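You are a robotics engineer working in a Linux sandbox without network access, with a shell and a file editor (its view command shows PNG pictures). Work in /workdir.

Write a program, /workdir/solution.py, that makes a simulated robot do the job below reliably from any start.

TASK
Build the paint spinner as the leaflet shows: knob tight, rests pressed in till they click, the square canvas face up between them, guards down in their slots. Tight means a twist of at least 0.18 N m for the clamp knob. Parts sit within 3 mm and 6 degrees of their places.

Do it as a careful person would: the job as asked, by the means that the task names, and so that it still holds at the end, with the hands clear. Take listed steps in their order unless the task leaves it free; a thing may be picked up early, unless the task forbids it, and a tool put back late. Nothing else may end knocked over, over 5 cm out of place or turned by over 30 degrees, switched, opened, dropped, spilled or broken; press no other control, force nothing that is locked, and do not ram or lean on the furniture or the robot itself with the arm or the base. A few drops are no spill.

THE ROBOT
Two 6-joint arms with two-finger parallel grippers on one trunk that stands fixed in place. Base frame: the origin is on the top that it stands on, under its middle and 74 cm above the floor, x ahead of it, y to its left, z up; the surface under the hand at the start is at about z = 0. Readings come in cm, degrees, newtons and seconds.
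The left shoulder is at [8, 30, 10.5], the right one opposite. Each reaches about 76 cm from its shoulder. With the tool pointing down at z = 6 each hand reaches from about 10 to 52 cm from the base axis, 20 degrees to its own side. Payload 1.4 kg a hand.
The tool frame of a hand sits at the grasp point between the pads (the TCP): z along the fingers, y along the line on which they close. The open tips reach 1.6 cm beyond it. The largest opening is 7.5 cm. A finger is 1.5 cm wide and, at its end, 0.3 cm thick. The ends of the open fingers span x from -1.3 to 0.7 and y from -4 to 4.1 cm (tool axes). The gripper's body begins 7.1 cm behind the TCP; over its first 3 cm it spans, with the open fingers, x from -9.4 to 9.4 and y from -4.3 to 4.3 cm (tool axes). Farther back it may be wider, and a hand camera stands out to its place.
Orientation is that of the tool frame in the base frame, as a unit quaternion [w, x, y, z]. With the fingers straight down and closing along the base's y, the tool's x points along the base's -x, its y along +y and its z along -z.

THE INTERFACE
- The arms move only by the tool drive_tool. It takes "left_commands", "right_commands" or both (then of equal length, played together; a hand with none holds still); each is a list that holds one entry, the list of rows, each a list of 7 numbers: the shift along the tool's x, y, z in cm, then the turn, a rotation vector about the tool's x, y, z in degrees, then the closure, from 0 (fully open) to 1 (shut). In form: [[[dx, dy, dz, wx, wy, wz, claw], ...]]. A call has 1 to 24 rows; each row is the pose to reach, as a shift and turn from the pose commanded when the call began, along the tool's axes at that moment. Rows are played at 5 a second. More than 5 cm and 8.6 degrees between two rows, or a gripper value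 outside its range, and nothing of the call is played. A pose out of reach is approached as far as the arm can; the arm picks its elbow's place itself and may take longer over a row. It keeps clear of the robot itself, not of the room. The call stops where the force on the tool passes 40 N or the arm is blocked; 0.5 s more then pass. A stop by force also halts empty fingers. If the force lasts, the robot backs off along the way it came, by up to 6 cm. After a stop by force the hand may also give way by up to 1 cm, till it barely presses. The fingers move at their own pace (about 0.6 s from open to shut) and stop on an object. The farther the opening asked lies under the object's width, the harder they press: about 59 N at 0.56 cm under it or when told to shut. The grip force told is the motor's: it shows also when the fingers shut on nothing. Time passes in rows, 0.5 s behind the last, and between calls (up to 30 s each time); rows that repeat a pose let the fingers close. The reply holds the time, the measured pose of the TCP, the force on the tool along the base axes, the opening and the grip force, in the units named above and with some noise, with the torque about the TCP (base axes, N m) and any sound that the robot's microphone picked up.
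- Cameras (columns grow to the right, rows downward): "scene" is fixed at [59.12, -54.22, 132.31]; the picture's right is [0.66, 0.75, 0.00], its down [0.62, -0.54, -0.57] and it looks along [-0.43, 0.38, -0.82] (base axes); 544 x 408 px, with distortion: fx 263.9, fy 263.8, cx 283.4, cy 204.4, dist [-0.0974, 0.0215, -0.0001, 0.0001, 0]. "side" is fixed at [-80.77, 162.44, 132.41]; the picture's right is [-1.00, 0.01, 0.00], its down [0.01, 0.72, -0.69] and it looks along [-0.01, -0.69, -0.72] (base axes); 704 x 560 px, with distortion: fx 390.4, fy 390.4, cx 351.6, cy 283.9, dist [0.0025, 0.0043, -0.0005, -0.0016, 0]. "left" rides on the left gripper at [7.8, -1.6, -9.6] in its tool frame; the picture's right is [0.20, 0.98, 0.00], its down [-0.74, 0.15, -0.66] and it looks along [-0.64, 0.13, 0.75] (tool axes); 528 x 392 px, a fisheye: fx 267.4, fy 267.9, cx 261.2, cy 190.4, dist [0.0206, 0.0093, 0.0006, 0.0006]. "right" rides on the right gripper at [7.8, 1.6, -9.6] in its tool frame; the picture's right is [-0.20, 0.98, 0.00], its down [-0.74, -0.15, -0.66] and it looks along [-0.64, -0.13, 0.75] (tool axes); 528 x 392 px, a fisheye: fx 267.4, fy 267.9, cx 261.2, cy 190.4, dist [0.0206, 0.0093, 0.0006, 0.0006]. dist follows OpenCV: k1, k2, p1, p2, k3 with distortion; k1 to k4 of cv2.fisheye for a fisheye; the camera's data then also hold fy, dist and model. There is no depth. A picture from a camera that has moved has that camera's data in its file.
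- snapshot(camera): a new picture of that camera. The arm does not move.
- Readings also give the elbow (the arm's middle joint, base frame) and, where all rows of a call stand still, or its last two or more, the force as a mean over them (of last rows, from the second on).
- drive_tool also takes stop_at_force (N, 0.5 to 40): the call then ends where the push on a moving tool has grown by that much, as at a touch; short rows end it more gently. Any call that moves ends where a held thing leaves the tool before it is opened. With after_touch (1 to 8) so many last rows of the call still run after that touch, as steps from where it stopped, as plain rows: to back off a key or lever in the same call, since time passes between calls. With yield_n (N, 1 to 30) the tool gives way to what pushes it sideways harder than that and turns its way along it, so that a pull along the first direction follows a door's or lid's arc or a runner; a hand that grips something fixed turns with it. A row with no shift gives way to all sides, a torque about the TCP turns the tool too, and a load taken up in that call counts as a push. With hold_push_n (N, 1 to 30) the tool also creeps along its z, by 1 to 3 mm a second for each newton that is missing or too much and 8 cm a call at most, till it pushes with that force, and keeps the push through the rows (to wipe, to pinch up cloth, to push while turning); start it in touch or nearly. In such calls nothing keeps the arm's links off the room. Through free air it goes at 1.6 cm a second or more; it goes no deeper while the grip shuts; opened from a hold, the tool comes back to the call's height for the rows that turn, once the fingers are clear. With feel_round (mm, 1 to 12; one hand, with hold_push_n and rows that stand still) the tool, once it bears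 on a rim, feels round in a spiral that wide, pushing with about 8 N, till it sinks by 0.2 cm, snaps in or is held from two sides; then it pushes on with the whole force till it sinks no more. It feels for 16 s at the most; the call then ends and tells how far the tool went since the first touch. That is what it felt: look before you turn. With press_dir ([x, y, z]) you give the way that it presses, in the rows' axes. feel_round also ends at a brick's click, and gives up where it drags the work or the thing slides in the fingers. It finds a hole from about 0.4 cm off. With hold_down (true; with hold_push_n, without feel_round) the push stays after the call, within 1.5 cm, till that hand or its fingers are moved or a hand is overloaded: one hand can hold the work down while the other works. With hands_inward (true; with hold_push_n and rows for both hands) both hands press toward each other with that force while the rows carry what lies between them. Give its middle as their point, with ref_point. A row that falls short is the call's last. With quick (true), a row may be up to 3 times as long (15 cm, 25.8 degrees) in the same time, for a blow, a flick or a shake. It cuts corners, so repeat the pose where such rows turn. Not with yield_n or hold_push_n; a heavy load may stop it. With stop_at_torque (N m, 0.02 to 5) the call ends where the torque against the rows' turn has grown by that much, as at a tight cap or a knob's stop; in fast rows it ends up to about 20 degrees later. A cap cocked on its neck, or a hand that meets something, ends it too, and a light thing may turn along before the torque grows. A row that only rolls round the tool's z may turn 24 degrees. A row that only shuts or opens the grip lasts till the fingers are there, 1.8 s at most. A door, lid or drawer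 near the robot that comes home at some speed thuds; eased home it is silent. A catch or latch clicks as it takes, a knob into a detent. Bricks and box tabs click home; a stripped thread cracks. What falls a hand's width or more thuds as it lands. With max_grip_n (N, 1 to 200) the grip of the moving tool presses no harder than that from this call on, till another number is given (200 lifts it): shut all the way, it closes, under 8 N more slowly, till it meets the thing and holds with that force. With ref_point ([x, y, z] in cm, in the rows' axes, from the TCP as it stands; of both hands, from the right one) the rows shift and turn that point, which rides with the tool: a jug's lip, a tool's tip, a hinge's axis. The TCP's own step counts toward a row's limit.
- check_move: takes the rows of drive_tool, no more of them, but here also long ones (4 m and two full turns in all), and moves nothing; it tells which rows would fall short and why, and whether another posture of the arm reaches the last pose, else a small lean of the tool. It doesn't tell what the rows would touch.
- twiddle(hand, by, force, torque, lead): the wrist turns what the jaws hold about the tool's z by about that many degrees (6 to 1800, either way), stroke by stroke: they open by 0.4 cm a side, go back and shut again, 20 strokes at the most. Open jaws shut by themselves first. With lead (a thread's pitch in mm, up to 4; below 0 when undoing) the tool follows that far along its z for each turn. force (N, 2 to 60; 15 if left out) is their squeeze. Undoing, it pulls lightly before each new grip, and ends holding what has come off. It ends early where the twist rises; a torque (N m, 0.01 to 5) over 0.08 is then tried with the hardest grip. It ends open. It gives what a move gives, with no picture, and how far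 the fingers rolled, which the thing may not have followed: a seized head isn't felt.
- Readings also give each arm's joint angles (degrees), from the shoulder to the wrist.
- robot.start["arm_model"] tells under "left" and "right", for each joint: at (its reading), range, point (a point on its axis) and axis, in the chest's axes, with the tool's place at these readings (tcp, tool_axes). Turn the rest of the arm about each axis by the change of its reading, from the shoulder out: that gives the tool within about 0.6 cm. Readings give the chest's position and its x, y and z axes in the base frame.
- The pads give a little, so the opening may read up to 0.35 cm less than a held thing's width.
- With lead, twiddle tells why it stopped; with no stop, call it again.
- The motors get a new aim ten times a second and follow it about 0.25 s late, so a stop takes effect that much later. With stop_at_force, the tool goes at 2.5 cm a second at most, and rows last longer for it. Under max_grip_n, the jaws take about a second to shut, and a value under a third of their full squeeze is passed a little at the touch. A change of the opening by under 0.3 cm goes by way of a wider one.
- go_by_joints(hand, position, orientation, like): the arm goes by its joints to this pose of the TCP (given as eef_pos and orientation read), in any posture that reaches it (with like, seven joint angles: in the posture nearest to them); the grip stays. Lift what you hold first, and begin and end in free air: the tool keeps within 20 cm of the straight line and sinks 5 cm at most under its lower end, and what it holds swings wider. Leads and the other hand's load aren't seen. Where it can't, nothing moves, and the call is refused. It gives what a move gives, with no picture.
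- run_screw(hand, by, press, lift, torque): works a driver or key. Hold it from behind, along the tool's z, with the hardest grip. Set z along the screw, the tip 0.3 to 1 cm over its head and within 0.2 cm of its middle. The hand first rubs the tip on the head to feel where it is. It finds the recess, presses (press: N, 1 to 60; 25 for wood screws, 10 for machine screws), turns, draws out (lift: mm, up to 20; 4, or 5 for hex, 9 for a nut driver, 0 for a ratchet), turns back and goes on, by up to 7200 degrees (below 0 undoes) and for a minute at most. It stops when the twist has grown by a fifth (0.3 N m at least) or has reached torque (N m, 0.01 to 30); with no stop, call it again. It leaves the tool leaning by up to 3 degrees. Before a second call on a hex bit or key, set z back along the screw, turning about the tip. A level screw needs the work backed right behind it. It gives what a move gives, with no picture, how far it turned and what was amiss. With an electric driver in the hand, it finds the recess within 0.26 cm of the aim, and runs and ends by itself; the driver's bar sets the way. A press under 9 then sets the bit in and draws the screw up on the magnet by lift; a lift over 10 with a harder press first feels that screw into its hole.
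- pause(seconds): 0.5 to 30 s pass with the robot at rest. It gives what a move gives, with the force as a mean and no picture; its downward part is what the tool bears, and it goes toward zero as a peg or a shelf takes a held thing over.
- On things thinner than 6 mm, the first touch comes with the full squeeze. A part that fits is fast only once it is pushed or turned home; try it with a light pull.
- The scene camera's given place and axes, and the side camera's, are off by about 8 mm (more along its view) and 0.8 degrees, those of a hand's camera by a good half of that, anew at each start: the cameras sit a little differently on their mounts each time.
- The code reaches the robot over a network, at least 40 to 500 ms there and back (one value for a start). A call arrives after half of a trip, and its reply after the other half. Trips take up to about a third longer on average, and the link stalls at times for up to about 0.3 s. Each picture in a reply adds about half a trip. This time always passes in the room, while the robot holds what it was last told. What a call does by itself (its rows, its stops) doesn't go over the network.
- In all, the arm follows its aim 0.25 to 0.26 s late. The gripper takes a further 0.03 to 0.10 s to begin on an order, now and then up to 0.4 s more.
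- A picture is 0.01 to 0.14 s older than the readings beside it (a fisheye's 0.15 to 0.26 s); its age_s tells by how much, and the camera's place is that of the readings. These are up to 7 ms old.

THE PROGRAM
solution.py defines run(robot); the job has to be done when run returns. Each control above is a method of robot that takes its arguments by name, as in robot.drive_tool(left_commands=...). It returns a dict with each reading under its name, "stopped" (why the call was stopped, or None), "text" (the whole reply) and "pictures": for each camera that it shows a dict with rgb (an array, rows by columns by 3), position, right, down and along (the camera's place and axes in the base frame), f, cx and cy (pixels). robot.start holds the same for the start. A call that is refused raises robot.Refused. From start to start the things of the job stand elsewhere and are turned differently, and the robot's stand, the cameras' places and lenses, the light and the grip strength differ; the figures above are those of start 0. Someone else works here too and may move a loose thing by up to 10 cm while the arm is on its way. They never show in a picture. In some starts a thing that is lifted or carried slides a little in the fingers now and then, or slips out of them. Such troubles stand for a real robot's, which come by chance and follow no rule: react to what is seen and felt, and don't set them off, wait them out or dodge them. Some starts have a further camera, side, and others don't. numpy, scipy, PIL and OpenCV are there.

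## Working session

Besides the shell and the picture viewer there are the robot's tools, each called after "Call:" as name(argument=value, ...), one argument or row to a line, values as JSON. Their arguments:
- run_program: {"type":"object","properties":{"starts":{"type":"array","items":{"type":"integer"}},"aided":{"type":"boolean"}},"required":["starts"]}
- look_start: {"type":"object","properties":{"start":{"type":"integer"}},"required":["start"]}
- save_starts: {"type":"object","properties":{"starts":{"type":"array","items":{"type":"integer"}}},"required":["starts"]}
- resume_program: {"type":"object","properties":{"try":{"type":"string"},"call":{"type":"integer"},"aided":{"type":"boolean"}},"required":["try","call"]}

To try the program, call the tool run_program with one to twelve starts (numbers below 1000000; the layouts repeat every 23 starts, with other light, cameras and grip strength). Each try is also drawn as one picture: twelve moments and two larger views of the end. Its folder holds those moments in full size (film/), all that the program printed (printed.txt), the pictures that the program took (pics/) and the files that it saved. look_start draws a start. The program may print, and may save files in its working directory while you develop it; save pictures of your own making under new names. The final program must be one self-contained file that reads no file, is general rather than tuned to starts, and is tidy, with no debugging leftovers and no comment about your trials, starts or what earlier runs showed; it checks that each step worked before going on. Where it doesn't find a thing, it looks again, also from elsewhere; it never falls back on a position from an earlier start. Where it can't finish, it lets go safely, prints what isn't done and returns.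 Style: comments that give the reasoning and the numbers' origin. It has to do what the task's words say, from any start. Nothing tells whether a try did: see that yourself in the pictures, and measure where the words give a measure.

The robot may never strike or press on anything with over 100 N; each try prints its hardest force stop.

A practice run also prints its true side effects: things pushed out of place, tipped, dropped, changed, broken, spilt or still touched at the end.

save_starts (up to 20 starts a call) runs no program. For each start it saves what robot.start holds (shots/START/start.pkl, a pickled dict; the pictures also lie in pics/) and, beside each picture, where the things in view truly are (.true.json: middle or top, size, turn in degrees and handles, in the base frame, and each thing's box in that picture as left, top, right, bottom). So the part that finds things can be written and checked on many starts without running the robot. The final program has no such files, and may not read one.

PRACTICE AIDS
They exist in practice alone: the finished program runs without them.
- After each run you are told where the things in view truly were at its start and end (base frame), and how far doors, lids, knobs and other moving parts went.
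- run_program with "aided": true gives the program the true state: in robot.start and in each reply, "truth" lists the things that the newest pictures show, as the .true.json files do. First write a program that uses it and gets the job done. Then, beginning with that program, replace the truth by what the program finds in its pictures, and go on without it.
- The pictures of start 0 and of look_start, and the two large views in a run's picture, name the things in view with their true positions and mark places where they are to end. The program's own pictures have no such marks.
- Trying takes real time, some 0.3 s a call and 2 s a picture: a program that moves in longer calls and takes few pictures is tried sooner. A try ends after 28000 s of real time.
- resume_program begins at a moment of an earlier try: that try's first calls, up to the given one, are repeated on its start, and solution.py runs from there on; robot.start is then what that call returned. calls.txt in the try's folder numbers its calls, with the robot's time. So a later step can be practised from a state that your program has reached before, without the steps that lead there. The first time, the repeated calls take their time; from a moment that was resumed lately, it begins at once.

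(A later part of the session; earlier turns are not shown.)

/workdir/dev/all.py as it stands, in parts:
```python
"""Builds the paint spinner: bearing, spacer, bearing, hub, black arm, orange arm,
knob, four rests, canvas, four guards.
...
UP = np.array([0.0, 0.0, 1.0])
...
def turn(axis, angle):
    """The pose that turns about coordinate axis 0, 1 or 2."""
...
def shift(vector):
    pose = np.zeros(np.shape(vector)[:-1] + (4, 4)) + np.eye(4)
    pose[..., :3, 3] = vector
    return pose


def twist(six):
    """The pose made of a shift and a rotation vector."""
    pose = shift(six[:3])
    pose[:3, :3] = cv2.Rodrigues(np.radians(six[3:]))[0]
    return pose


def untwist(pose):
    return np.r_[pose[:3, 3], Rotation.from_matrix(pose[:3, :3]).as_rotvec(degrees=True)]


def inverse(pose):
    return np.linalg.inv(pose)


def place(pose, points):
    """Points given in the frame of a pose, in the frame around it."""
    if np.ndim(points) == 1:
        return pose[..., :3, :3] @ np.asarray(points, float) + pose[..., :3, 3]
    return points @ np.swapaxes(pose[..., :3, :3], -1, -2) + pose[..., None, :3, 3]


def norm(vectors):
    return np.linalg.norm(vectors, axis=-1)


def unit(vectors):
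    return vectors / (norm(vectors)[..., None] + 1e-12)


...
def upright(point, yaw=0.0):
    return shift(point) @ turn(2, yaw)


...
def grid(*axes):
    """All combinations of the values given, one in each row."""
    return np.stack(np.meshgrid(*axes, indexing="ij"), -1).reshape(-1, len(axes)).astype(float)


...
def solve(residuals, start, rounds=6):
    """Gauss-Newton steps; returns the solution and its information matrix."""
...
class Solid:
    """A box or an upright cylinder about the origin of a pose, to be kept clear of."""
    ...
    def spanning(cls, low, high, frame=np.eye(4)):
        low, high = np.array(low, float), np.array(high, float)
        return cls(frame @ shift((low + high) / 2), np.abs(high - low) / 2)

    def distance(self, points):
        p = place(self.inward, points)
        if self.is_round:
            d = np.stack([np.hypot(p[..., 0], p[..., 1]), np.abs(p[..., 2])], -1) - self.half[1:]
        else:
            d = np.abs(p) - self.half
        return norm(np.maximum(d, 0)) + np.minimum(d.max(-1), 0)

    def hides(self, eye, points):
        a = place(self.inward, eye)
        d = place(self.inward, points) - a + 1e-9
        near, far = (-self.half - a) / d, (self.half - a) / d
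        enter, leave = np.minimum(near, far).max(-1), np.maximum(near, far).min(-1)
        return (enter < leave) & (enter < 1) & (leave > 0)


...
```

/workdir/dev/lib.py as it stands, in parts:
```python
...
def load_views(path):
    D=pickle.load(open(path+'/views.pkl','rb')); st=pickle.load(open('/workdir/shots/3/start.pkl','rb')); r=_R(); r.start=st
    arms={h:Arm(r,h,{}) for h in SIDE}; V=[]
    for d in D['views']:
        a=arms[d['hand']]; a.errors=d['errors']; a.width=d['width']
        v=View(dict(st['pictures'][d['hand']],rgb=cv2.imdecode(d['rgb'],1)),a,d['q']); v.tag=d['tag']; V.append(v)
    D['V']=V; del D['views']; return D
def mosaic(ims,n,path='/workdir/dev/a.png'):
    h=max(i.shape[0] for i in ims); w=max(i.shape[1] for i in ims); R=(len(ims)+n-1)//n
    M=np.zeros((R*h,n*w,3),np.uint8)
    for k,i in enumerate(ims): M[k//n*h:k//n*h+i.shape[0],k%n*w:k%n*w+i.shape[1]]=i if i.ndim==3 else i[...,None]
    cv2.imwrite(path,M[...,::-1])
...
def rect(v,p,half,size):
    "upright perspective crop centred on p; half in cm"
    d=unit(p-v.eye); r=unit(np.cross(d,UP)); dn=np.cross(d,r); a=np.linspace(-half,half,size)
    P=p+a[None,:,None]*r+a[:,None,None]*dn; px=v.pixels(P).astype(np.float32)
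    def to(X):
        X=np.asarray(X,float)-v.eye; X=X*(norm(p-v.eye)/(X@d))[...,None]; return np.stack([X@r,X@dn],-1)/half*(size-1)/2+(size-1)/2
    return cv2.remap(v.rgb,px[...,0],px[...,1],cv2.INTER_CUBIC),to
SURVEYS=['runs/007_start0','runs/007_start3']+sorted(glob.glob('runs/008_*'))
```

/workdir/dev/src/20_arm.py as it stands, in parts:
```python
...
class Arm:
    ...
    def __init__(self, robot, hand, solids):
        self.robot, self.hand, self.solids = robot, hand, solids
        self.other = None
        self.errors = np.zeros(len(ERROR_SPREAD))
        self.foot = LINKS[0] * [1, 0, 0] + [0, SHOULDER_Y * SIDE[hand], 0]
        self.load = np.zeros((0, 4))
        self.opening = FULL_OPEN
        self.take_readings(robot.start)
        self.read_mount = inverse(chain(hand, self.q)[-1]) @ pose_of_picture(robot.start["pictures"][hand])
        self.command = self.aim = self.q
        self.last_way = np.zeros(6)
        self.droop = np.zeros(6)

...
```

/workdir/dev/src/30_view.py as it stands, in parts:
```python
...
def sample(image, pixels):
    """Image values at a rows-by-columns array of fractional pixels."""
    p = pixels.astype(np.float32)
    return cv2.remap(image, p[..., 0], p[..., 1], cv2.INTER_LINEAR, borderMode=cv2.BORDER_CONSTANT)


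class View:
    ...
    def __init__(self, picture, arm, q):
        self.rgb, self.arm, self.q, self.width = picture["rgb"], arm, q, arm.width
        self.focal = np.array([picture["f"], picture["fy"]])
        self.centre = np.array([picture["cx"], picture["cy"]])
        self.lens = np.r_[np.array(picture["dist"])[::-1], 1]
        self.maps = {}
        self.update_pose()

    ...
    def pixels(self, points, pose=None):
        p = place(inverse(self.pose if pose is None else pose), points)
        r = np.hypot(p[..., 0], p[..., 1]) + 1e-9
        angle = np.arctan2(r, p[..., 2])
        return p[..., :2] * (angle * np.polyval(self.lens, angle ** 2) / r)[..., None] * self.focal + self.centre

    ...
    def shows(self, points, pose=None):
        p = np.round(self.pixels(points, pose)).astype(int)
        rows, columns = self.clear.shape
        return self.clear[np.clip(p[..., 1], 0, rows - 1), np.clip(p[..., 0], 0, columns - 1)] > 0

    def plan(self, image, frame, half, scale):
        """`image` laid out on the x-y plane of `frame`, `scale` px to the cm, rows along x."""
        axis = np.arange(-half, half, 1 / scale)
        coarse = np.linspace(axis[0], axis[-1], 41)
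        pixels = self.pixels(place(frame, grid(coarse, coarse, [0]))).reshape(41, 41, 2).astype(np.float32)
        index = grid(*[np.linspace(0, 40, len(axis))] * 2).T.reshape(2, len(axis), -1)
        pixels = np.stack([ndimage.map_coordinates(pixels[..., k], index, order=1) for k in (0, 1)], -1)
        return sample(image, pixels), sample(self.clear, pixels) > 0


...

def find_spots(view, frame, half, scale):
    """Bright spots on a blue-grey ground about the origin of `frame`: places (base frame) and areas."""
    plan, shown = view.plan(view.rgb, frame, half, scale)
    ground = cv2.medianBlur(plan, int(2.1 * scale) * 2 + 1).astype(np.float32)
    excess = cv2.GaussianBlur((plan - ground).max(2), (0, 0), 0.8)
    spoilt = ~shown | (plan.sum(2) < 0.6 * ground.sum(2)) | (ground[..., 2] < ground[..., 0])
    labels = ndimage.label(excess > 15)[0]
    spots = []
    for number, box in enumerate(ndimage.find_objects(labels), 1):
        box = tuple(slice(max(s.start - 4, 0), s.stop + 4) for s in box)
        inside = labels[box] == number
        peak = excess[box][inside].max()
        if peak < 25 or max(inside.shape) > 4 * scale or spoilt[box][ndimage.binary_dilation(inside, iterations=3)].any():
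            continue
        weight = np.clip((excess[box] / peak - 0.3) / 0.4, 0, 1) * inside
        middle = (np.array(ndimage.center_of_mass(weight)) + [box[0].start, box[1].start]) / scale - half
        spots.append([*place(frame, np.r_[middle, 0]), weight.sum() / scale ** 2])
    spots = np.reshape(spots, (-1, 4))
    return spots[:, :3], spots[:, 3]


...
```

View /workdir/dev/a.png

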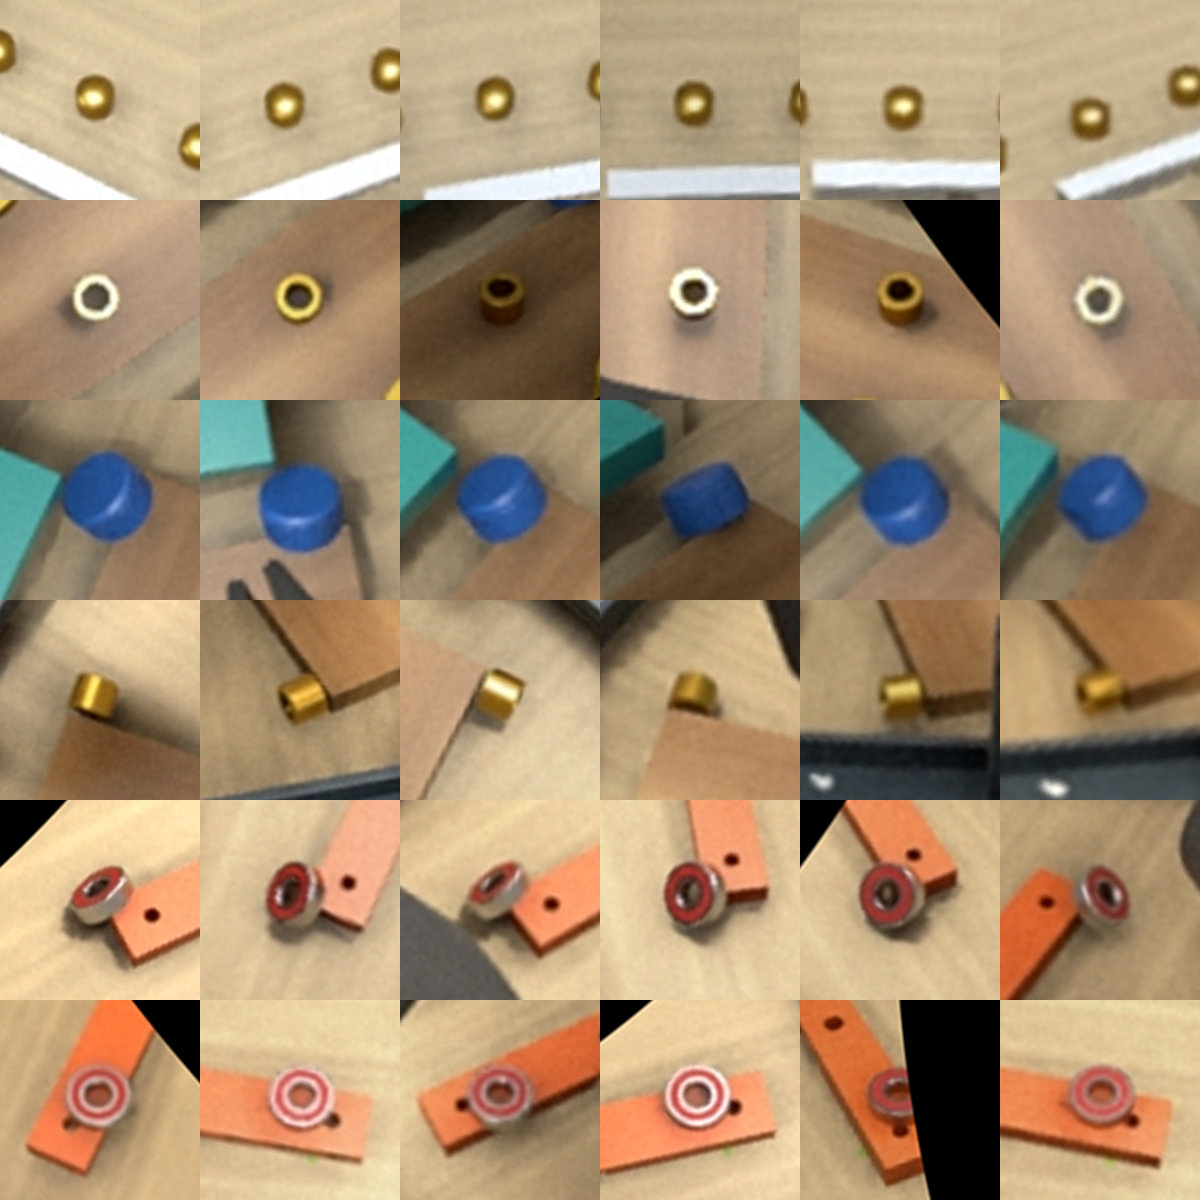

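```bash
cd /workdir && cat > dev/src/40_parts.py <<'E'

# --------------------------------------------------------------- the parts

def ramp(value, low, high):
    return np.clip((value - low) / (high - low), 0, 1)


# How much a colour is like a part's, from r = ln(red / green), b = ln(blue / green) and the
# brightness. The limits lie between the part under glare and the wood of bench and board.
WOOD = np.array([0.14, -0.25])
TINTS = {
    "wood": lambda r, b, light: ramp(np.hypot(r - WOOD[0], 0.8 * (b - WOOD[1] + 0.03)), 0.14, 0.09),
    "red": lambda r, b, light: ramp(np.minimum(r + 2 * b, r - 2.5 * b), 0.02, 0.18),
    "orange": lambda r, b, light: ramp(np.minimum(r + 0.5 * b - 0.15, -b - 0.12), 0, 0.12),
    "yellow": lambda r, b, light: ramp(np.minimum(-b - r - 0.22, 4 * r), 0, 0.22),
    "blue": lambda r, b, light: ramp(np.minimum(b, 0.25 - r), 0.15, 0.28),
    "teal": lambda r, b, light: ramp(-r - 2 * np.abs(b + 0.05), 0.08, 0.25),
    "pale": lambda r, b, light: ramp(np.abs(b - r + 0.04), 0.22, 0.1) * ramp(light, 50, 90),
    "white": lambda r, b, light: ramp(b - r, -0.22, -0.08) * ramp(light, 110, 170),
    "black": lambda r, b, light: ramp(b - r, -0.28, -0.14) * ramp(b - r, 0.2, 0.08) * ramp(light, 160, 120)}


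def ring(radius, z, x=0.0):
    angles = np.linspace(0, 2 * np.pi, 28, endpoint=False)
    return np.c_[np.cos(angles), np.sin(angles), 0 * angles] * radius / np.cos(np.pi / 28) + [x, 0, z]


def lathe(*profile):
    return np.vstack([ring(radius, z) for radius, z in profile])


class Kind:
    """A kind of part. Its origin is the middle of its body's underside; `size` is that body's and
    `pins` are (radius, from, to) of what stands out along z. It is recognised by the outline of
    convex `pieces` of one tint, with `holes` as (rim, the way that it faces in z)."""

    def __init__(self, name, count, size, tint, pieces, holes=(), pins=(), turns=None, reversible=False):
        self.name, self.count, self.size, self.tint = name, count, np.array(size), tint
        self.pieces, self.holes, self.pins = pieces, holes, pins
        self.turns, self.reversible = turns, reversible
        self.is_round = turns is None
        self.middle = self.size[2] / 2 * UP

    def outline(self, eye):
        """Points along the outline as seen from `eye` (all in the part's frame), the outline's
        direction there, with the part on its right, and whether it is that of a hole."""
        along = unit(self.middle - eye)
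        right = unit(np.cross(along, [0.01, 0.02, 1]))
        axes = np.array([right, np.cross(along, right), along])

        def flat(points):
            p = (points - eye) @ axes.T
            return (p[:, :2] / np.maximum(p[:, 2:], 0.5)).astype(np.float32)

        shapes = self.pieces + [rim for rim, way in self.holes if way * unit(eye - rim[0])[2] > 0.3]
        hulls = [shape[cv2.convexHull(flat(shape), returnPoints=False)[:, 0]] for shape in shapes]
        found = []
        for number, hull in enumerate(hulls):
            is_hole = number >= len(self.pieces)
            sides = np.roll(hull, -1, 0) - hull
            counts = np.ceil(norm(sides) / 0.5 + 1e-6).astype(int)
            side = np.repeat(np.arange(len(hull)), counts)
            share = (np.arange(len(side)) - (np.cumsum(counts) - counts)[side] + 0.5) / counts[side]
            points = hull[side] + share[:, None] * sides[side]
            keep = np.ones(len(points), bool)
            for other in [] if is_hole else hulls[:number] + hulls[number + 1:len(self.pieces)]:
                corners = flat(other)
                edges, offsets = unit(np.roll(corners, -1, 0) - corners), flat(points)[:, None] - corners
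                keep &= (edges[:, 0] * offsets[..., 1] - edges[:, 1] * offsets[..., 0]).min(1) < -0.002
            found.append(np.c_[points, unit(sides[side]) * (-1 if is_hole else 1), np.full(len(side), is_hole)][keep])
        found = np.vstack(found)
        return found[:, :3], found[:, 3:6], found[:, 6] > 0

    def turned_over(self, pose):
        return pose @ shift(2 * self.middle) @ turn(0, 180)


# Sizes as measured in close pictures from the hands.
HOLE_AT = 7.08
END_HOLES = [(ring(0.32, 1.2, x), 1) for x in (-HOLE_AT, HOLE_AT)]
ARM_ENDS = [grid([1.35 * s, 8.4 * s], [-1.3, 1.3], [0, 1.2]) for s in (-1, 1)]
BEARING = Kind("bearing", 2, (2.6, 2.6, 0.8), "red", [ring(1.105, 0.8)], [(ring(0.767, 0.8), 1)], reversible=True)
SPACER = Kind("spacer", 1, (1.75, 1.75, 1.4), "yellow", [lathe((0.87, 0), (0.87, 1.4))],
              [(ring(0.535, 1.4), 1)], reversible=True)
HUB = Kind("hub", 1, (4, 4, 3.6), "pale", [ring(2, 3.6), lathe((0.4, 3.6), (0.4, 6.1))], pins=[(0.4, 3.6, 6.2)])
BLACK_ARM = Kind("black arm", 1, (16.8, 2.6, 1.2), "black", ARM_ENDS + [grid([-1.35, 1.35], [-1.3, 1.3], [0, 0.6])],
                 END_HOLES + [(ring(0.44, 0.6), 1)], turns=2)
ORANGE_ARM = Kind("orange arm", 1, (16.8, 2.6, 1.2), "orange",
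                  ARM_ENDS + [grid([-1.35, 1.35], [-1.3, 1.3], [0.6, 1.2])], END_HOLES + [(ring(0.44, 1.2), 1)], turns=2)
KNOB = Kind("knob", 1, (3.15, 3.15, 1.9), "blue", [lathe((1.57, 0), (1.57, 1.68), (1.33, 1.9))], [(ring(0.45, 0), -1)])
REST = Kind("rest", 4, (2.8, 2.8, 1.6), "yellow", [lathe((1.4, 0), (1.4, 1.6)), lathe((0.5, 1.6), (0.5, 2.1), (0.27, 2.8))],
            pins=[(0.3, -0.9, 0), (0.5, 1.6, 2.8)])
CANVAS = Kind("canvas", 1, (12.7, 12.7, 1.8), "teal", [grid([-6.35, 6.35], [-6.35, 6.35], [0, 1.8])], turns=4)
GUARD = Kind("guard", 4, (21.6, 0.4, 13), "white", [grid([-10.3, 10.3], [-0.2, 0.2], [13])], turns=2)
KINDS = [GUARD, CANVAS, REST, KNOB, HUB, ORANGE_ARM, BLACK_ARM, BEARING, SPACER]


def trace(kind, pose, view, reach, screens=()):
    """Looks for the part's edges within `reach` pixels of where `pose` puts them. Returns the
    outline's points, their normals and the edges in the picture, and how well each one fits."""
    eye = place(inverse(pose), view.eye)
    face = kind.turned_over(np.eye(4)) if kind.reversible and eye[2] < kind.middle[2] else np.eye(4)
    points, directions, is_hole = kind.outline(place(face, eye))
    points, directions = place(face, points), directions @ face[:3, :3].T
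    keep = view.shows(place(pose, points))
    for solid in screens:
        keep &= ~solid.hides(view.eye, place(pose, points))
    if keep.sum() < 8:
        return None
    points, directions, is_hole = points[keep], directions[keep], is_hole[keep, None]
    at = view.pixels(place(pose, points))
    tangents = unit(view.pixels(place(pose, points + 0.01 * directions)) - at)
    normals = np.c_[tangents[:, 1], -tangents[:, 0]]
    # Profiles across the outline in quarter pixels; a side's colour is taken 1.5 px off the edge.
    steps = np.arange(-int(4 * reach) - 6, int(4 * reach) + 7) / 4
    colours = sample(view.smooth, at[:, None] + steps[:, None] * normals[:, None]).astype(np.float32) / 64
    like, light = view.likeness(kind.tint, colours), colours.mean(2) + 20
    slope = (4 * norm(ndimage.gaussian_filter1d(colours, 2.5, axis=1, order=1, mode="nearest"))
             / light.mean(1, keepdims=True))[:, 6:-6]
    drop = np.clip(like[:, :-12] - like[:, 12:], 0, 1)
    darker = ramp(light[:, :-12] / light[:, 12:], 1.03, 1.3)
    expected = np.maximum(drop, np.where(is_hole, darker * (kind is not BEARING), 0.4 * like[:, :-12]))
    steps, rows = steps[6:-6], np.arange(len(points))
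    best = (np.sqrt(slope) * (0.2 + expected) * (1 - 0.5 * (steps / reach) ** 2)).argmax(1)
    # The tint tells which edge it is, and the steepest slope nearby where exactly that lies.
    best = np.where(np.abs(steps - steps[best, None]) <= 1, slope, 0).argmax(1)
    merit = ramp(slope[rows, best], 0.01, 0.06) * (0.15 + 0.85 * ramp(expected[rows, best], 0, 0.6))
    return points, normals, at + normals * steps[best, None], merit, steps[best], keep.mean()


def fit_part(kind, pose, views, spread, reaches=(5, 3, 2), screens=()):
    """Moves a part's outline onto its edges in several pictures. `spread` says how far it may be
    from `pose`: cm along and degrees about the base's axes. Returns the pose, and from 0 to 1 how
    well it fits. Each further picture may be 1.5 mm off, as the calibration leaves it."""
    start, slips = pose, np.zeros((len(views), 3))
    prior = np.r_[spread, [0.15 if len(views) > 1 else 1e-3] * slips.size]
    for reach in (*reaches, None):
        middle = place(pose, kind.middle)
        moved = np.r_[middle - place(start, kind.middle), untwist(pose @ inverse(start))[3:], slips.ravel()]
        information, gradient = np.diag(prior ** -2), moved / prior ** 2
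        score, weight = 0.0, 1e-6
        for i, view in enumerate(views):
            traced = trace(kind, shift(slips[i]) @ pose, view, reach or 2.5, screens)
            if traced is None:
                continue
            points, normals, _, merit, offsets, shown = traced
            score += shown * np.mean(merit / (1 + (offsets / 1.2) ** 4))
            weight += shown
            points = place(pose, points)
            moves = view.pixels(points + slips[i] + 0.01 * np.eye(4, 3)[:, None])
            pulls = ((moves[:3] - moves[3]) * normals).sum(2).T / 0.01
            jac = np.zeros((len(points), len(prior)))
            jac[:, :3] = jac[:, 6 + 3 * i:9 + 3 * i] = pulls
            jac[:, 3:6] = np.radians(np.cross(points - middle, pulls))
            trust = merit / (1 + (2 * offsets / (reach or 1)) ** 2) / (0.3 * (reach or 1)) ** 2
            information += jac.T @ (jac * trust[:, None])
            gradient -= jac.T @ (offsets * trust)
        if reach:
            step = -np.linalg.solve(information, gradient)
            pose = shift(middle) @ twist(step[:6]) @ shift(-middle) @ pose
            slips += step[6:].reshape(-1, 3)
    return pose, score / weight


PLAN_SCALE = 3


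def plan_of(views, tint, xs, ys, z, screens=()):
    """How much the ground at height z has a tint, as the mean of the pictures that show it."""
    points = grid(xs, ys, [z])
    total, weights = np.zeros(len(points)), np.full(len(points), 5.0)
    for view in views:
        near = np.flatnonzero(norm(points - view.eye) < min(60, 2.2 * (view.eye[2] - z)))
        near = near[view.shows(points[near])]
        for solid in screens:
            near = near[~solid.hides(view.eye, points[near])]
        columns, rows = np.round(view.pixels(points[near])).astype(int).T
        weight = np.minimum(view.focal[0] / norm(points[near] - view.eye), 12) ** 2
        total[near] += weight * view.likeness(tint, view.smooth[rows, columns] / np.float32(64))
        weights[near] += weight
    return (total / weights).reshape(len(xs), -1).astype(np.float32), weights.reshape(len(xs), -1) > 6


def likely_places(kind, views, low, high, count, screens=(), levels=(0, 1.2)):
    """Upright poses at which the pictures show a patch of the part's tint and size, best first.
    It may stand on the bench, or 1.2 cm higher on the board or on one of the arms."""
    xs, ys = (np.arange(a, b, 1 / PLAN_SCALE) for a, b in zip(low, high))
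    half = np.abs(kind.pieces[0][:, :2]).max(0)
    span = np.arange(-int((norm(half) + 1.3) * PLAN_SCALE), int((norm(half) + 1.3) * PLAN_SCALE) + 1) / PLAN_SCALE
    options, responses = [], []
    for level in levels:
        plan = plan_of(views, kind.tint, xs, ys, level + kind.pieces[0][:, 2].mean(), screens)[0]
        for yaw in [0] if kind.is_round else np.arange(0, 360 / kind.turns, 2 if kind is GUARD else 4):
            body = Solid(turn(2, yaw), [*half, 9], kind.is_round)
            gap = body.distance(grid(span, span, [0])).reshape(len(span), -1)
            inside, around = gap < 0.05, (gap > 0.5) & (gap < 1.3)
            stencil = inside / inside.sum() - around / around.sum()
            responses.append(cv2.filter2D(plan, -1, stencil, borderType=cv2.BORDER_REPLICATE))
            options.append((level, yaw))
    best, which = np.max(responses, 0), np.argmax(responses, 0)
    poses = []
    while len(poses) < count and best.max() > 0.04:
        i, j = np.unravel_index(best.argmax(), best.shape)
        level, yaw = options[which[i, j]]
        poses.append(upright([xs[i], ys[j], level], yaw))
        best[Solid(poses[-1], [*half, 9]).distance(grid(xs, ys, [0])).reshape(best.shape) < 1.2] = 0
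    return poses

E
python3 - <<'E'
p='dev/src/30_view.py'; s=open(p).read()
s=s.replace("""        self.maps = {}
""","""        self.smooth = cv2.GaussianBlur(self.rgb.astype(np.uint16) * 64, (0, 0), 0.6)
""")
s=s.replace('''    def plan(self, image, frame''','''    def likeness(self, tint, colours):
        logs = np.log(colours + 8)
        r, b = (logs[..., k] - logs[..., 1] - cast for k, cast in zip((0, 2), self.arm.colour_cast))
        return TINTS[tint](r, b, colours[..., 1])

    def plan(self, image, frame''')
open(p,'w').write(s)
p='dev/src/20_arm.py'; s=open(p).read()
s=s.replace("""        self.foot =""","""        self.colour_cast = np.zeros(2)
        self.foot =""")
open(p,'w').write(s)
p='dev/src/30_view.py'; s=open(p).read()
s=s.replace('''def find_spots(''','''def measure_colour_cast(views):
    """How far a camera's colours are off, from the bench's wood, which fills most of its pictures."""
    colours = np.vstack([view.smooth[::6, ::6][view.clear[::6, ::6] > 0] / 64 for view in views])
    logs = np.log(colours[(colours.max(1) < 245) & (colours[:, 1] > 100)] + 8)
    offsets, cast = logs[:, [0, 2]] - logs[:, [1]] - WOOD, np.zeros(2)
    for radius in (0.14, 0.1, 0.07):
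        cast = np.median(offsets[norm(offsets - cast) < radius], 0)
    return cast


def find_spots(''')
open(p,'w').write(s)
p='dev/lib.py'; s=open(p).read()
s=s.replace("    D['V']=V;","    for a in arms.values(): a.colour_cast=measure_colour_cast([v for v in V if v.arm is a][:8])\n    D['V']=V;")
open(p,'w').write(s)
E
cat > dev/t6.py <<'E'
import sys; sys.path.insert(0,'dev')
from lib import *
TN={'bearing':'ball bearing','spacer':'brass spacer','hub':'spinner hub','black arm':'black spinner arm','orange arm':'orange spinner arm','knob':'clamp knob','rest':'canvas rest','canvas':'square canvas','guard':'splash guard'}
for p in SURVEYS[int(sys.argv[1])::2]:
    D=load_views(p); V=D['V'][:D['ns']]; print(p,V[0].arm.colour_cast,V[1].arm.colour_cast); t0=time.time()
    for k in KINDS:
        C=likely_places(k,V,(0,D['base'][1,3]-50),(62,42),k.count+4); out=[]
        for c in C:
            m=place(c,k.pieces[0].mean(0)); vs=sorted([v for v in V if v.shows(m)],key=lambda v:norm(v.eye-m))[:4]
            P,s=fit_part(k,c,vs,[1,1,1,.5,.5,5])
            d=[(norm(place(D['W'],np.array(t['centre']))-place(P,k.middle+UP*{'hub':1.3,'rest':.15}.get(k.name,0))),t['tilt']) for t in D['truth'].get(TN[k.name],[])]; d=min(d) if d else (99,0)
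            out.append('%.2f'%s+('(%.2f%s)'%(d[0],'T'*(d[1]>5)) if d[0]<2 else ''))
        print('  ',k.name,*out)
    print(round(time.time()-t0))
E
export OMP_NUM_THREADS=1 OPENBLAS_NUM_THREADS=1; python3 dev/t6.py 0 > /tmp/a & python3 dev/t6.py 1 > /tmp/b; wait; cat /tmp/a /tmp/b
```

```text
runs/007_start0 [-0.   -0.01] [-0.   -0.02]
   guard 0.98(0.29) 0.97(1.14) 0.94(0.41) 0.98(0.28) 0.08 0.40 0.17 0.48
   canvas 0.91(0.34) 0.05 0.05 0.18 0.15
   rest 0.89(0.38) 0.88(0.25) 0.90(0.37) 0.86(0.27) 0.24 0.22 0.23 0.20
   knob 0.97(0.21)
   hub 0.89(0.26) 0.19 0.19 0.16 0.16
   orange arm 0.96(0.26) 0.23 0.23 0.07 0.10
   black arm 0.80(0.23) 0.22 0.24 0.20 0.31
   bearing 0.61(0.46) 0.43(0.82) 0.12 0.12 0.10 0.06
   spacer 0.85(0.90) 0.61 0.64 0.40 0.36
5
runs/008_start1 [-0.02  0.03] [-0.03  0.01]
   guard 0.91(1.67) 0.89(1.21) 0.91(1.43) 0.88(0.85) 0.13 0.42 0.50 0.42
   canvas 0.97(0.38) 0.19 0.15 0.20 0.12
   rest 0.90(0.27) 0.92(0.18) 0.93(0.31) 0.91(0.17) 0.24 0.23 0.24 0.21
   knob 0.87(0.49)
   hub 0.85(0.50) 0.32 0.28 0.26 0.19
   orange arm 0.92(0.19) 0.20 0.19 0.08 0.07
   black arm 0.79(0.18) 0.19 0.35 0.19 0.23
   bearing 0.69(0.63) 0.68(0.63) 0.12
   spacer 0.35 0.32 0.42 0.32 0.42(0.41T)
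6
runs/008_start13 [-0.01 -0.02] [ 0.02 -0.05]
   guard 0.92(0.44) 0.96(0.65) 0.96(0.61) 0.90(0.59) 0.28 0.52 0.54 0.54
   canvas 0.74(1.04) 0.12 0.13 0.04 0.12
   rest 0.89(0.11) 0.90(0.17) 0.90(0.18) 0.89(0.23) 0.19 0.22 0.21 0.22
   knob 0.97(0.34)
   hub 1.00(0.35) 0.29 0.24 0.23 0.21
   orange arm 0.85(0.25) 0.18 0.16 0.14 0.09
   black arm 0.83(0.23) 0.31 0.18 0.18 0.24
   bearing 0.51(0.22) 0.34(0.75T) 0.12 0.12 0.18
   spacer 0.45(0.08T) 0.31 0.30 0.27 0.40
5
runs/008_start2 [-0.03  0.02] [-0.05  0.05]
   guard 0.98(1.70) 0.86(1.01) 0.98(0.80) 0.98(0.98) 0.23 0.38 0.38 0.23
   canvas 0.81(0.41) 0.18 0.07 0.19 0.11
   rest 0.90(0.29) 0.90(0.25) 0.93(0.26) 0.84(0.26) 0.31 0.12 0.22 0.20
   knob 0.70(0.49T) 0.29
   hub 0.96(0.19) 0.26 0.26 0.19 0.36
   orange arm 0.94(0.41) 0.24 0.23 0.19 0.18
   black arm 0.80(0.18) 0.35 0.21 0.30 0.16
   bearing 0.31 0.55(0.20) 0.44(0.30) 0.22 0.32 0.30
   spacer 0.33 0.31 0.32 0.60 0.63
6
runs/008_start8 [-0.02 -0.02] [0.06 0.1 ]
   guard 0.58(0.77) 0.45(0.46) 0.24 0.19 0.09 0.16 0.58(0.41) 0.12
   canvas 0.92(0.42) 0.08 0.05 0.17 0.22
   rest 0.83(0.26) 0.89(0.31) 0.88(0.15) 0.92(0.06) 0.27 0.27 0.13 0.16
   knob 0.84(0.30)
   hub 0.95(0.20) 0.28 0.16 0.09 0.11
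   orange arm 0.88(0.26) 0.21 0.15 0.21 0.05
   black arm 0.66(0.26) 0.28 0.28 0.16 0.12
   bearing 0.72(0.55) 0.39(1.41T) 0.09 0.10 0.16 0.11
   spacer 0.87(0.48) 0.33 0.32 0.34 0.34
5
runs/007_start3 [-0.05  0.02] [-0.03  0.04]
   guard 0.95(0.53) 0.95(0.67) 0.89(0.49) 0.93(0.78) 0.08 0.27 0.19 0.25
   canvas 0.89(0.52) 0.12 0.04 0.24 0.09
   rest 0.87 0.91(0.12) 0.91(0.13) 0.85(0.37) 0.28 0.18 0.21 0.10
   knob 0.92(0.41) 0.06
   hub 1.00(0.07) 0.24 0.22 0.22 0.13
   orange arm 0.94(0.27) 0.27 0.15 0.12 0.15
   black arm 0.75(0.25) 0.30 0.33 0.22 0.20
   bearing 0.39(0.52T) 0.62(0.21) 0.14
   spacer 0.85(0.26) 0.30 0.35 0.36 0.37
5
runs/008_start12 [-0.01  0.01] [-0.06  0.05]
   guard 0.94(0.62) 0.84(1.51) 1.00(0.61) 0.94(0.88) 0.46 0.43 0.42 0.03
   canvas 0.89(0.82) 0.17 0.20 0.19 0.03
   rest 0.89(0.29) 0.89 0.90(0.33) 0.85(0.19) 0.16 0.27 0.10 0.08
   knob 0.81(0.49)
   hub 0.96(0.50) 0.19 0.22 0.22 0.13
   orange arm 0.87(0.25) 0.26 0.25 0.18 0.11
   black arm 0.54(0.59) 0.32 0.32 0.21 0.22
   bearing 0.57(0.44) 0.32(0.43T) 0.10
   spacer 0.82(0.28) 0.38 0.35 0.37 0.43
5
runs/008_start15 [ 0.01 -0.02] [-0.02 -0.  ]
   guard 0.98(0.73) 0.94(0.61) 1.00(0.45) 0.99(0.39) 0.22 0.08 0.52 0.44
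   canvas 0.82(0.49) 0.18 0.09 0.24 0.11
   rest 0.88(0.22) 0.89(0.14) 0.92 0.94(0.10) 0.16 0.22 0.21 0.22
   knob 0.87(0.23) 0.11 0.14
   hub 0.92(0.08) 0.22 0.24 0.31 0.16
   orange arm 0.66(0.11) 0.19 0.16 0.06 0.14
   black arm 0.74(0.29) 0.22 0.34 0.18 0.14
   bearing 0.53(0.37) 0.50(0.14) 0.14 0.14 0.16 0.05
   spacer 0.78(0.15) 0.30 0.32 0.32 0.27
5
runs/008_start5 [-0.01  0.05] [0.01 0.02]
   guard 0.97(0.73) 0.99(0.79) 0.95(0.72) 0.96(0.74) 0.15 0.31 0.50 0.30
   canvas 0.92(0.51) 0.13 0.05 0.20 0.23
   rest 0.88 0.86(0.27) 0.91(0.19) 0.90(0.19) 0.13 0.17 0.10 0.07
   knob 0.90(0.27) 0.11
   hub 0.98(0.32) 0.18 0.19 0.26 0.28
   orange arm 0.82(0.30) 0.23 0.22 0.09 0.25
   black arm 0.76(0.57) 0.24 0.21 0.33 0.17
   bearing 0.54(1.80) 0.67(0.60) 0.14 0.09
   spacer 0.39 0.39 0.32 0.34 0.68(0.20)
5
runs/008_start9 [0.   0.04] [0.   0.04]
   guard 0.97(0.82) 0.96(0.46) 0.96(0.62) 0.93(1.03) 0.22 0.10 0.63 0.54
   canvas 0.86(0.43) 0.07 0.16 0.25 0.15
   rest 0.88(0.47) 0.86(0.61) 0.89 0.96(0.32) 0.19 0.09 0.13 0.12
   knob 0.46(0.70T) 0.12
   hub 1.00(0.40) 0.20 0.08 0.26 0.26
   orange arm 0.94(0.49) 0.30 0.23 0.15 0.13
   black arm 0.79(0.29) 0.19 0.16 0.34 0.24
   bearing 0.65(0.76) 0.82(1.13) 0.13 0.17(1.74) 0.10
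   spacer 0.85(0.71) 0.34 0.29 0.36 0.37
5
```

```bash
cd /workdir && python3 - <<'E'
p='dev/src/30_view.py'; s=open(p).read()
s=s.replace('''def measure_colour_cast(views):
    """How far a camera's colours are off, from the bench's wood, which fills most of its pictures."""
    colours = np.vstack([view.smooth[::6, ::6][view.clear[::6, ::6] > 0] / 64 for view in views])
    logs = np.log(colours[(colours.max(1) < 245) & (colours[:, 1] > 100)] + 8)
    offsets, cast = logs[:, [0, 2]] - logs[:, [1]] - WOOD, np.zeros(2)
    for radius in (0.14, 0.1, 0.07):''','''def measure_colour_cast(views, base):
    """How far a camera's colours are off, from the bench's wood in front of and beside the base."""
    points = place(base, grid(np.arange(-32, 12), np.arange(-40, 40), [0]))
    colours = np.vstack([sample(view.rgb, view.pixels(points)[None])[0, view.shows(points)] for view in views])
    logs = np.log(colours[(colours.max(1) < 245) & (colours[:, 1] > 110)] + 8.0)
    offsets, cast = logs[:, [0, 2]] - logs[:, [1]] - WOOD, np.zeros(2)
    for radius in (0.3, 0.14, 0.1, 0.07):''')
open(p,'w').write(s)
p='dev/lib.py'; s=open(p).read()
s=s.replace("if v.arm is a][:8])","if v.arm is a][:8],D['base'])")
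s+="TN={'bearing':'ball bearing','spacer':'brass spacer','hub':'spinner hub','black arm':'black spinner arm','orange arm':'orange spinner arm','knob':'clamp knob','rest':'canvas rest','canvas':'square canvas','guard':'splash guard'}\n"
s+='''def true_pose(D,k,t): return D['W']@upright(t['centre'],t['yaw'])@shift(-k.middle-UP*{'hub':1.3,'rest':.15}.get(k.name,0))
def draw(k,P,v,half=None,size=200,reach=2.5):
    im,to=rect(v,place(P,k.pieces[0].mean(0)*[0,0,1]),half or k.size.max()*.55+1.2,size); tr=trace(k,P,v,reach)
    if tr:
        for p,m in zip(to(place(P,tr[0])),tr[3]): cv2.circle(im,tuple((p*8).round().astype(int)),5,(int(255*(1-m)),int(255*m),255*int(m<.5)),-1,cv2.LINE_AA,3)
    return im
'''
open(p,'w').write(s)
E
python3 - <<'E'
import sys; sys.path.insert(0,'dev')
from lib import *
ims=[]
for p,k,i in (('5',BEARING,0),('9',BEARING,0),('9',BEARING,1),('1',BEARING,0),('13',CANVAS,0),('1',GUARD,0)):
    D=load_views('runs/008_start'+p); t=D['truth'][TN[k.name]][i]; P=true_pose(D,k,t); m=place(P,k.middle*2)
    vs=sorted([v for v in D['V'] if v.shows(m)],key=lambda v:norm(v.eye-m))[:6]; print(t['centre'],[(D['V'].index(v),v.arm.hand[0],round(norm(v.eye-m))) for v in vs])
    ims+=[draw(k,P,v) for v in vs]+[np.zeros((9,9,3),np.uint8)]*(6-len(vs))
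mosaic(ims,6)
E
```

```text
[39.2, -38.2, 0.4] [(12, 'r', 32), (15, 'r', 33), (16, 'r', 34), (19, 'r', 35), (10, 'r', 36), (11, 'r', 36)]
[18.9, -39.7, 0.4] [(15, 'r', 31), (11, 'r', 34), (14, 'r', 35), (17, 'r', 36), (13, 'r', 39), (19, 'r', 42)]
[19.5, 1.2, 0.4] [(18, 'r', 32), (9, 'r', 34), (23, 'l', 34), (4, 'r', 35), (7, 'r', 36), (22, 'l', 36)]
[31.1, -38.3, 1.6] [(10, 'r', 30), (9, 'r', 33), (14, 'r', 34), (11, 'r', 39), (16, 'r', 40), (20, 'l', 50)]
[45.2, -44.7, 4.2] [(16, 'r', 30), (12, 'r', 30), (10, 'r', 31), (5, 'r', 37), (9, 'r', 39), (0, 'r', 44)]
[28.5, 15.9, 7.5] [(31, 'l', 19), (35, 'l', 22), (37, 'l', 22), (30, 'l', 23), (38, 'l', 24), (27, 'l', 26)]
```

View /workdir/dev/a.png

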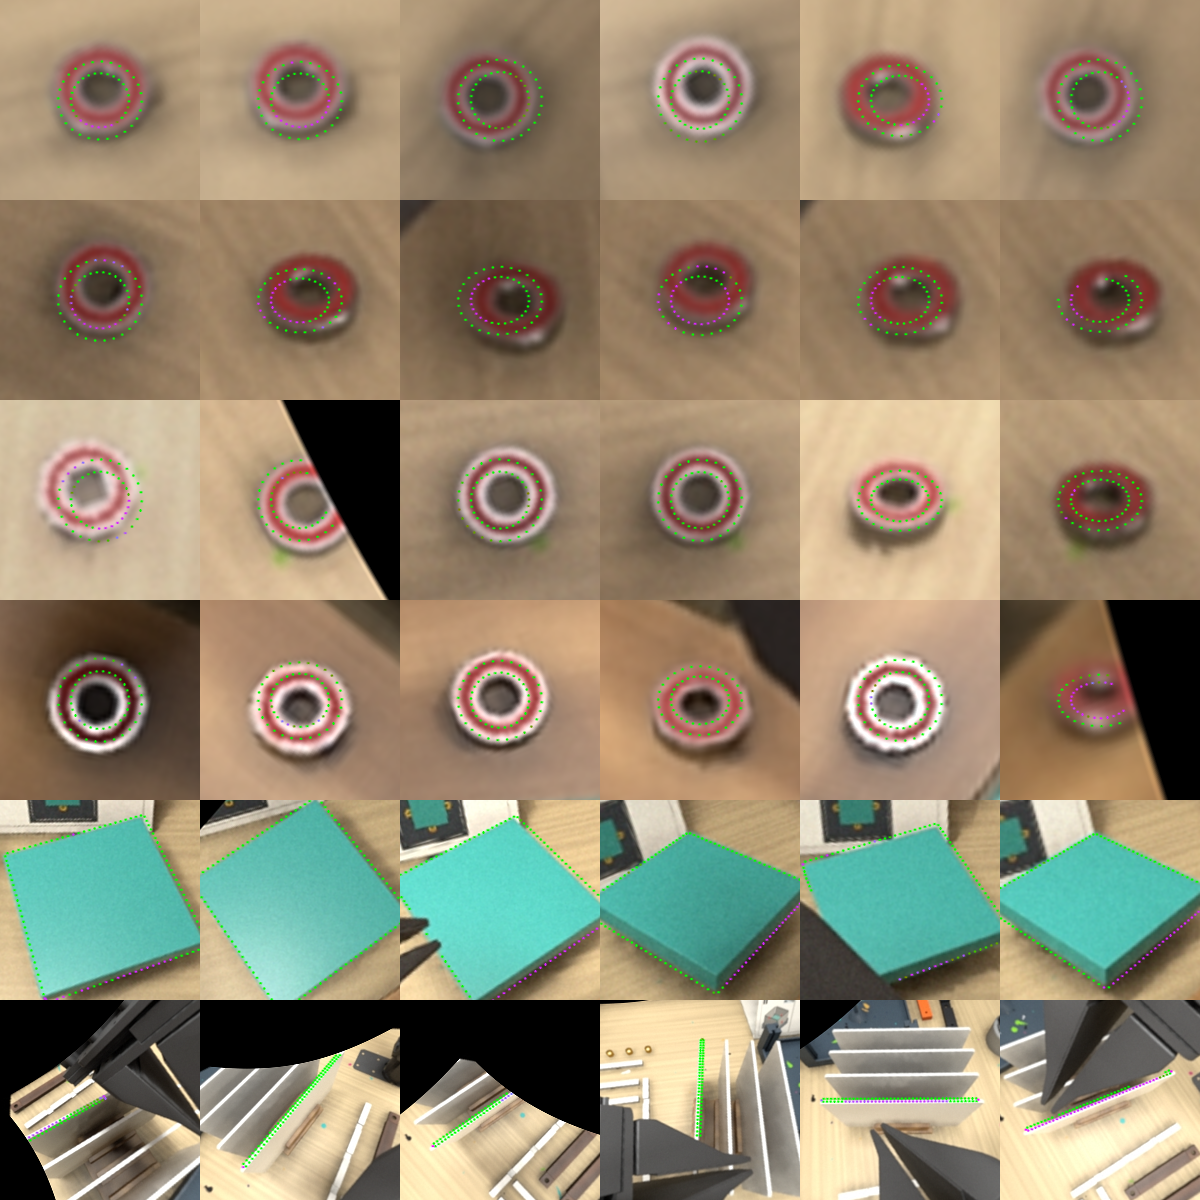

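```bash
cd /workdir && cat >> dev/lib.py <<'E'
def wire(im,to,S,col=(0,255,0)):
    if S.is_round: E=[(a,b) for z in (-1,1) for R in [ring(S.half[0],z*S.half[2])] for a,b in zip(R,np.roll(R,1,0))]
    else:
        C=grid([-1,1],[-1,1],[-1,1]); E=[(a*S.half,b*S.half) for a in C for b in C if (b-a).sum()==2 and np.abs(b-a).sum()==2]
    for a,b in E:
        p=to(place(S.pose,np.linspace(a,b,8))); cv2.polylines(im,[np.clip(p*8,-1e5,1e5).round().astype(np.int32)],False,col,1,cv2.LINE_AA,3)
E
python3 - <<'E'
import sys; sys.path.insert(0,'dev')
from lib import *
D=load_views('runs/007_start0'); W=D['W']; ims=[]
def show(c,half,Ss,key,n):
    vs=sorted([v for v in D['V'] if v.shows(c)],key=lambda v:key(v.eye-c))[:n]
    for v in vs:
        im,to=rect(v,c,half,400)
        for S in Ss: wire(im,to,S)
        ims.append(im)
L=W@shift([55,-27.5,0])@turn(1,20)
show(place(L,np.array([0,15,15.])),26,[Solid.spanning([0,-21,0],[.1,21,29.7],L)],lambda d:-unit(d)[1],2)
show(place(D['base'],np.array([-12,4,3.])),9,[Solid.spanning([-12.8,-10,0],[-11,10,3],D['base'])],lambda d:unit(d)[2]+norm(d)/60,2)
show(place(W,np.array([41.7,-43,2])),8,[Solid(W@shift([41.7,-43,1.65]),[3,3,1.65])],lambda d:unit(d)[2]+norm(d)/200,3)
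show(place(W,np.array([6,-30,4.])),12,[Solid(W@shift([6,-30,.3]),[3.6,10,.3]),Solid(W@shift([6,-30,3]),[4,4,3],True)],lambda d:unit(d)[2]+norm(d)/60,2)
mosaic(ims,3)
E
```

```text
(no output)
```

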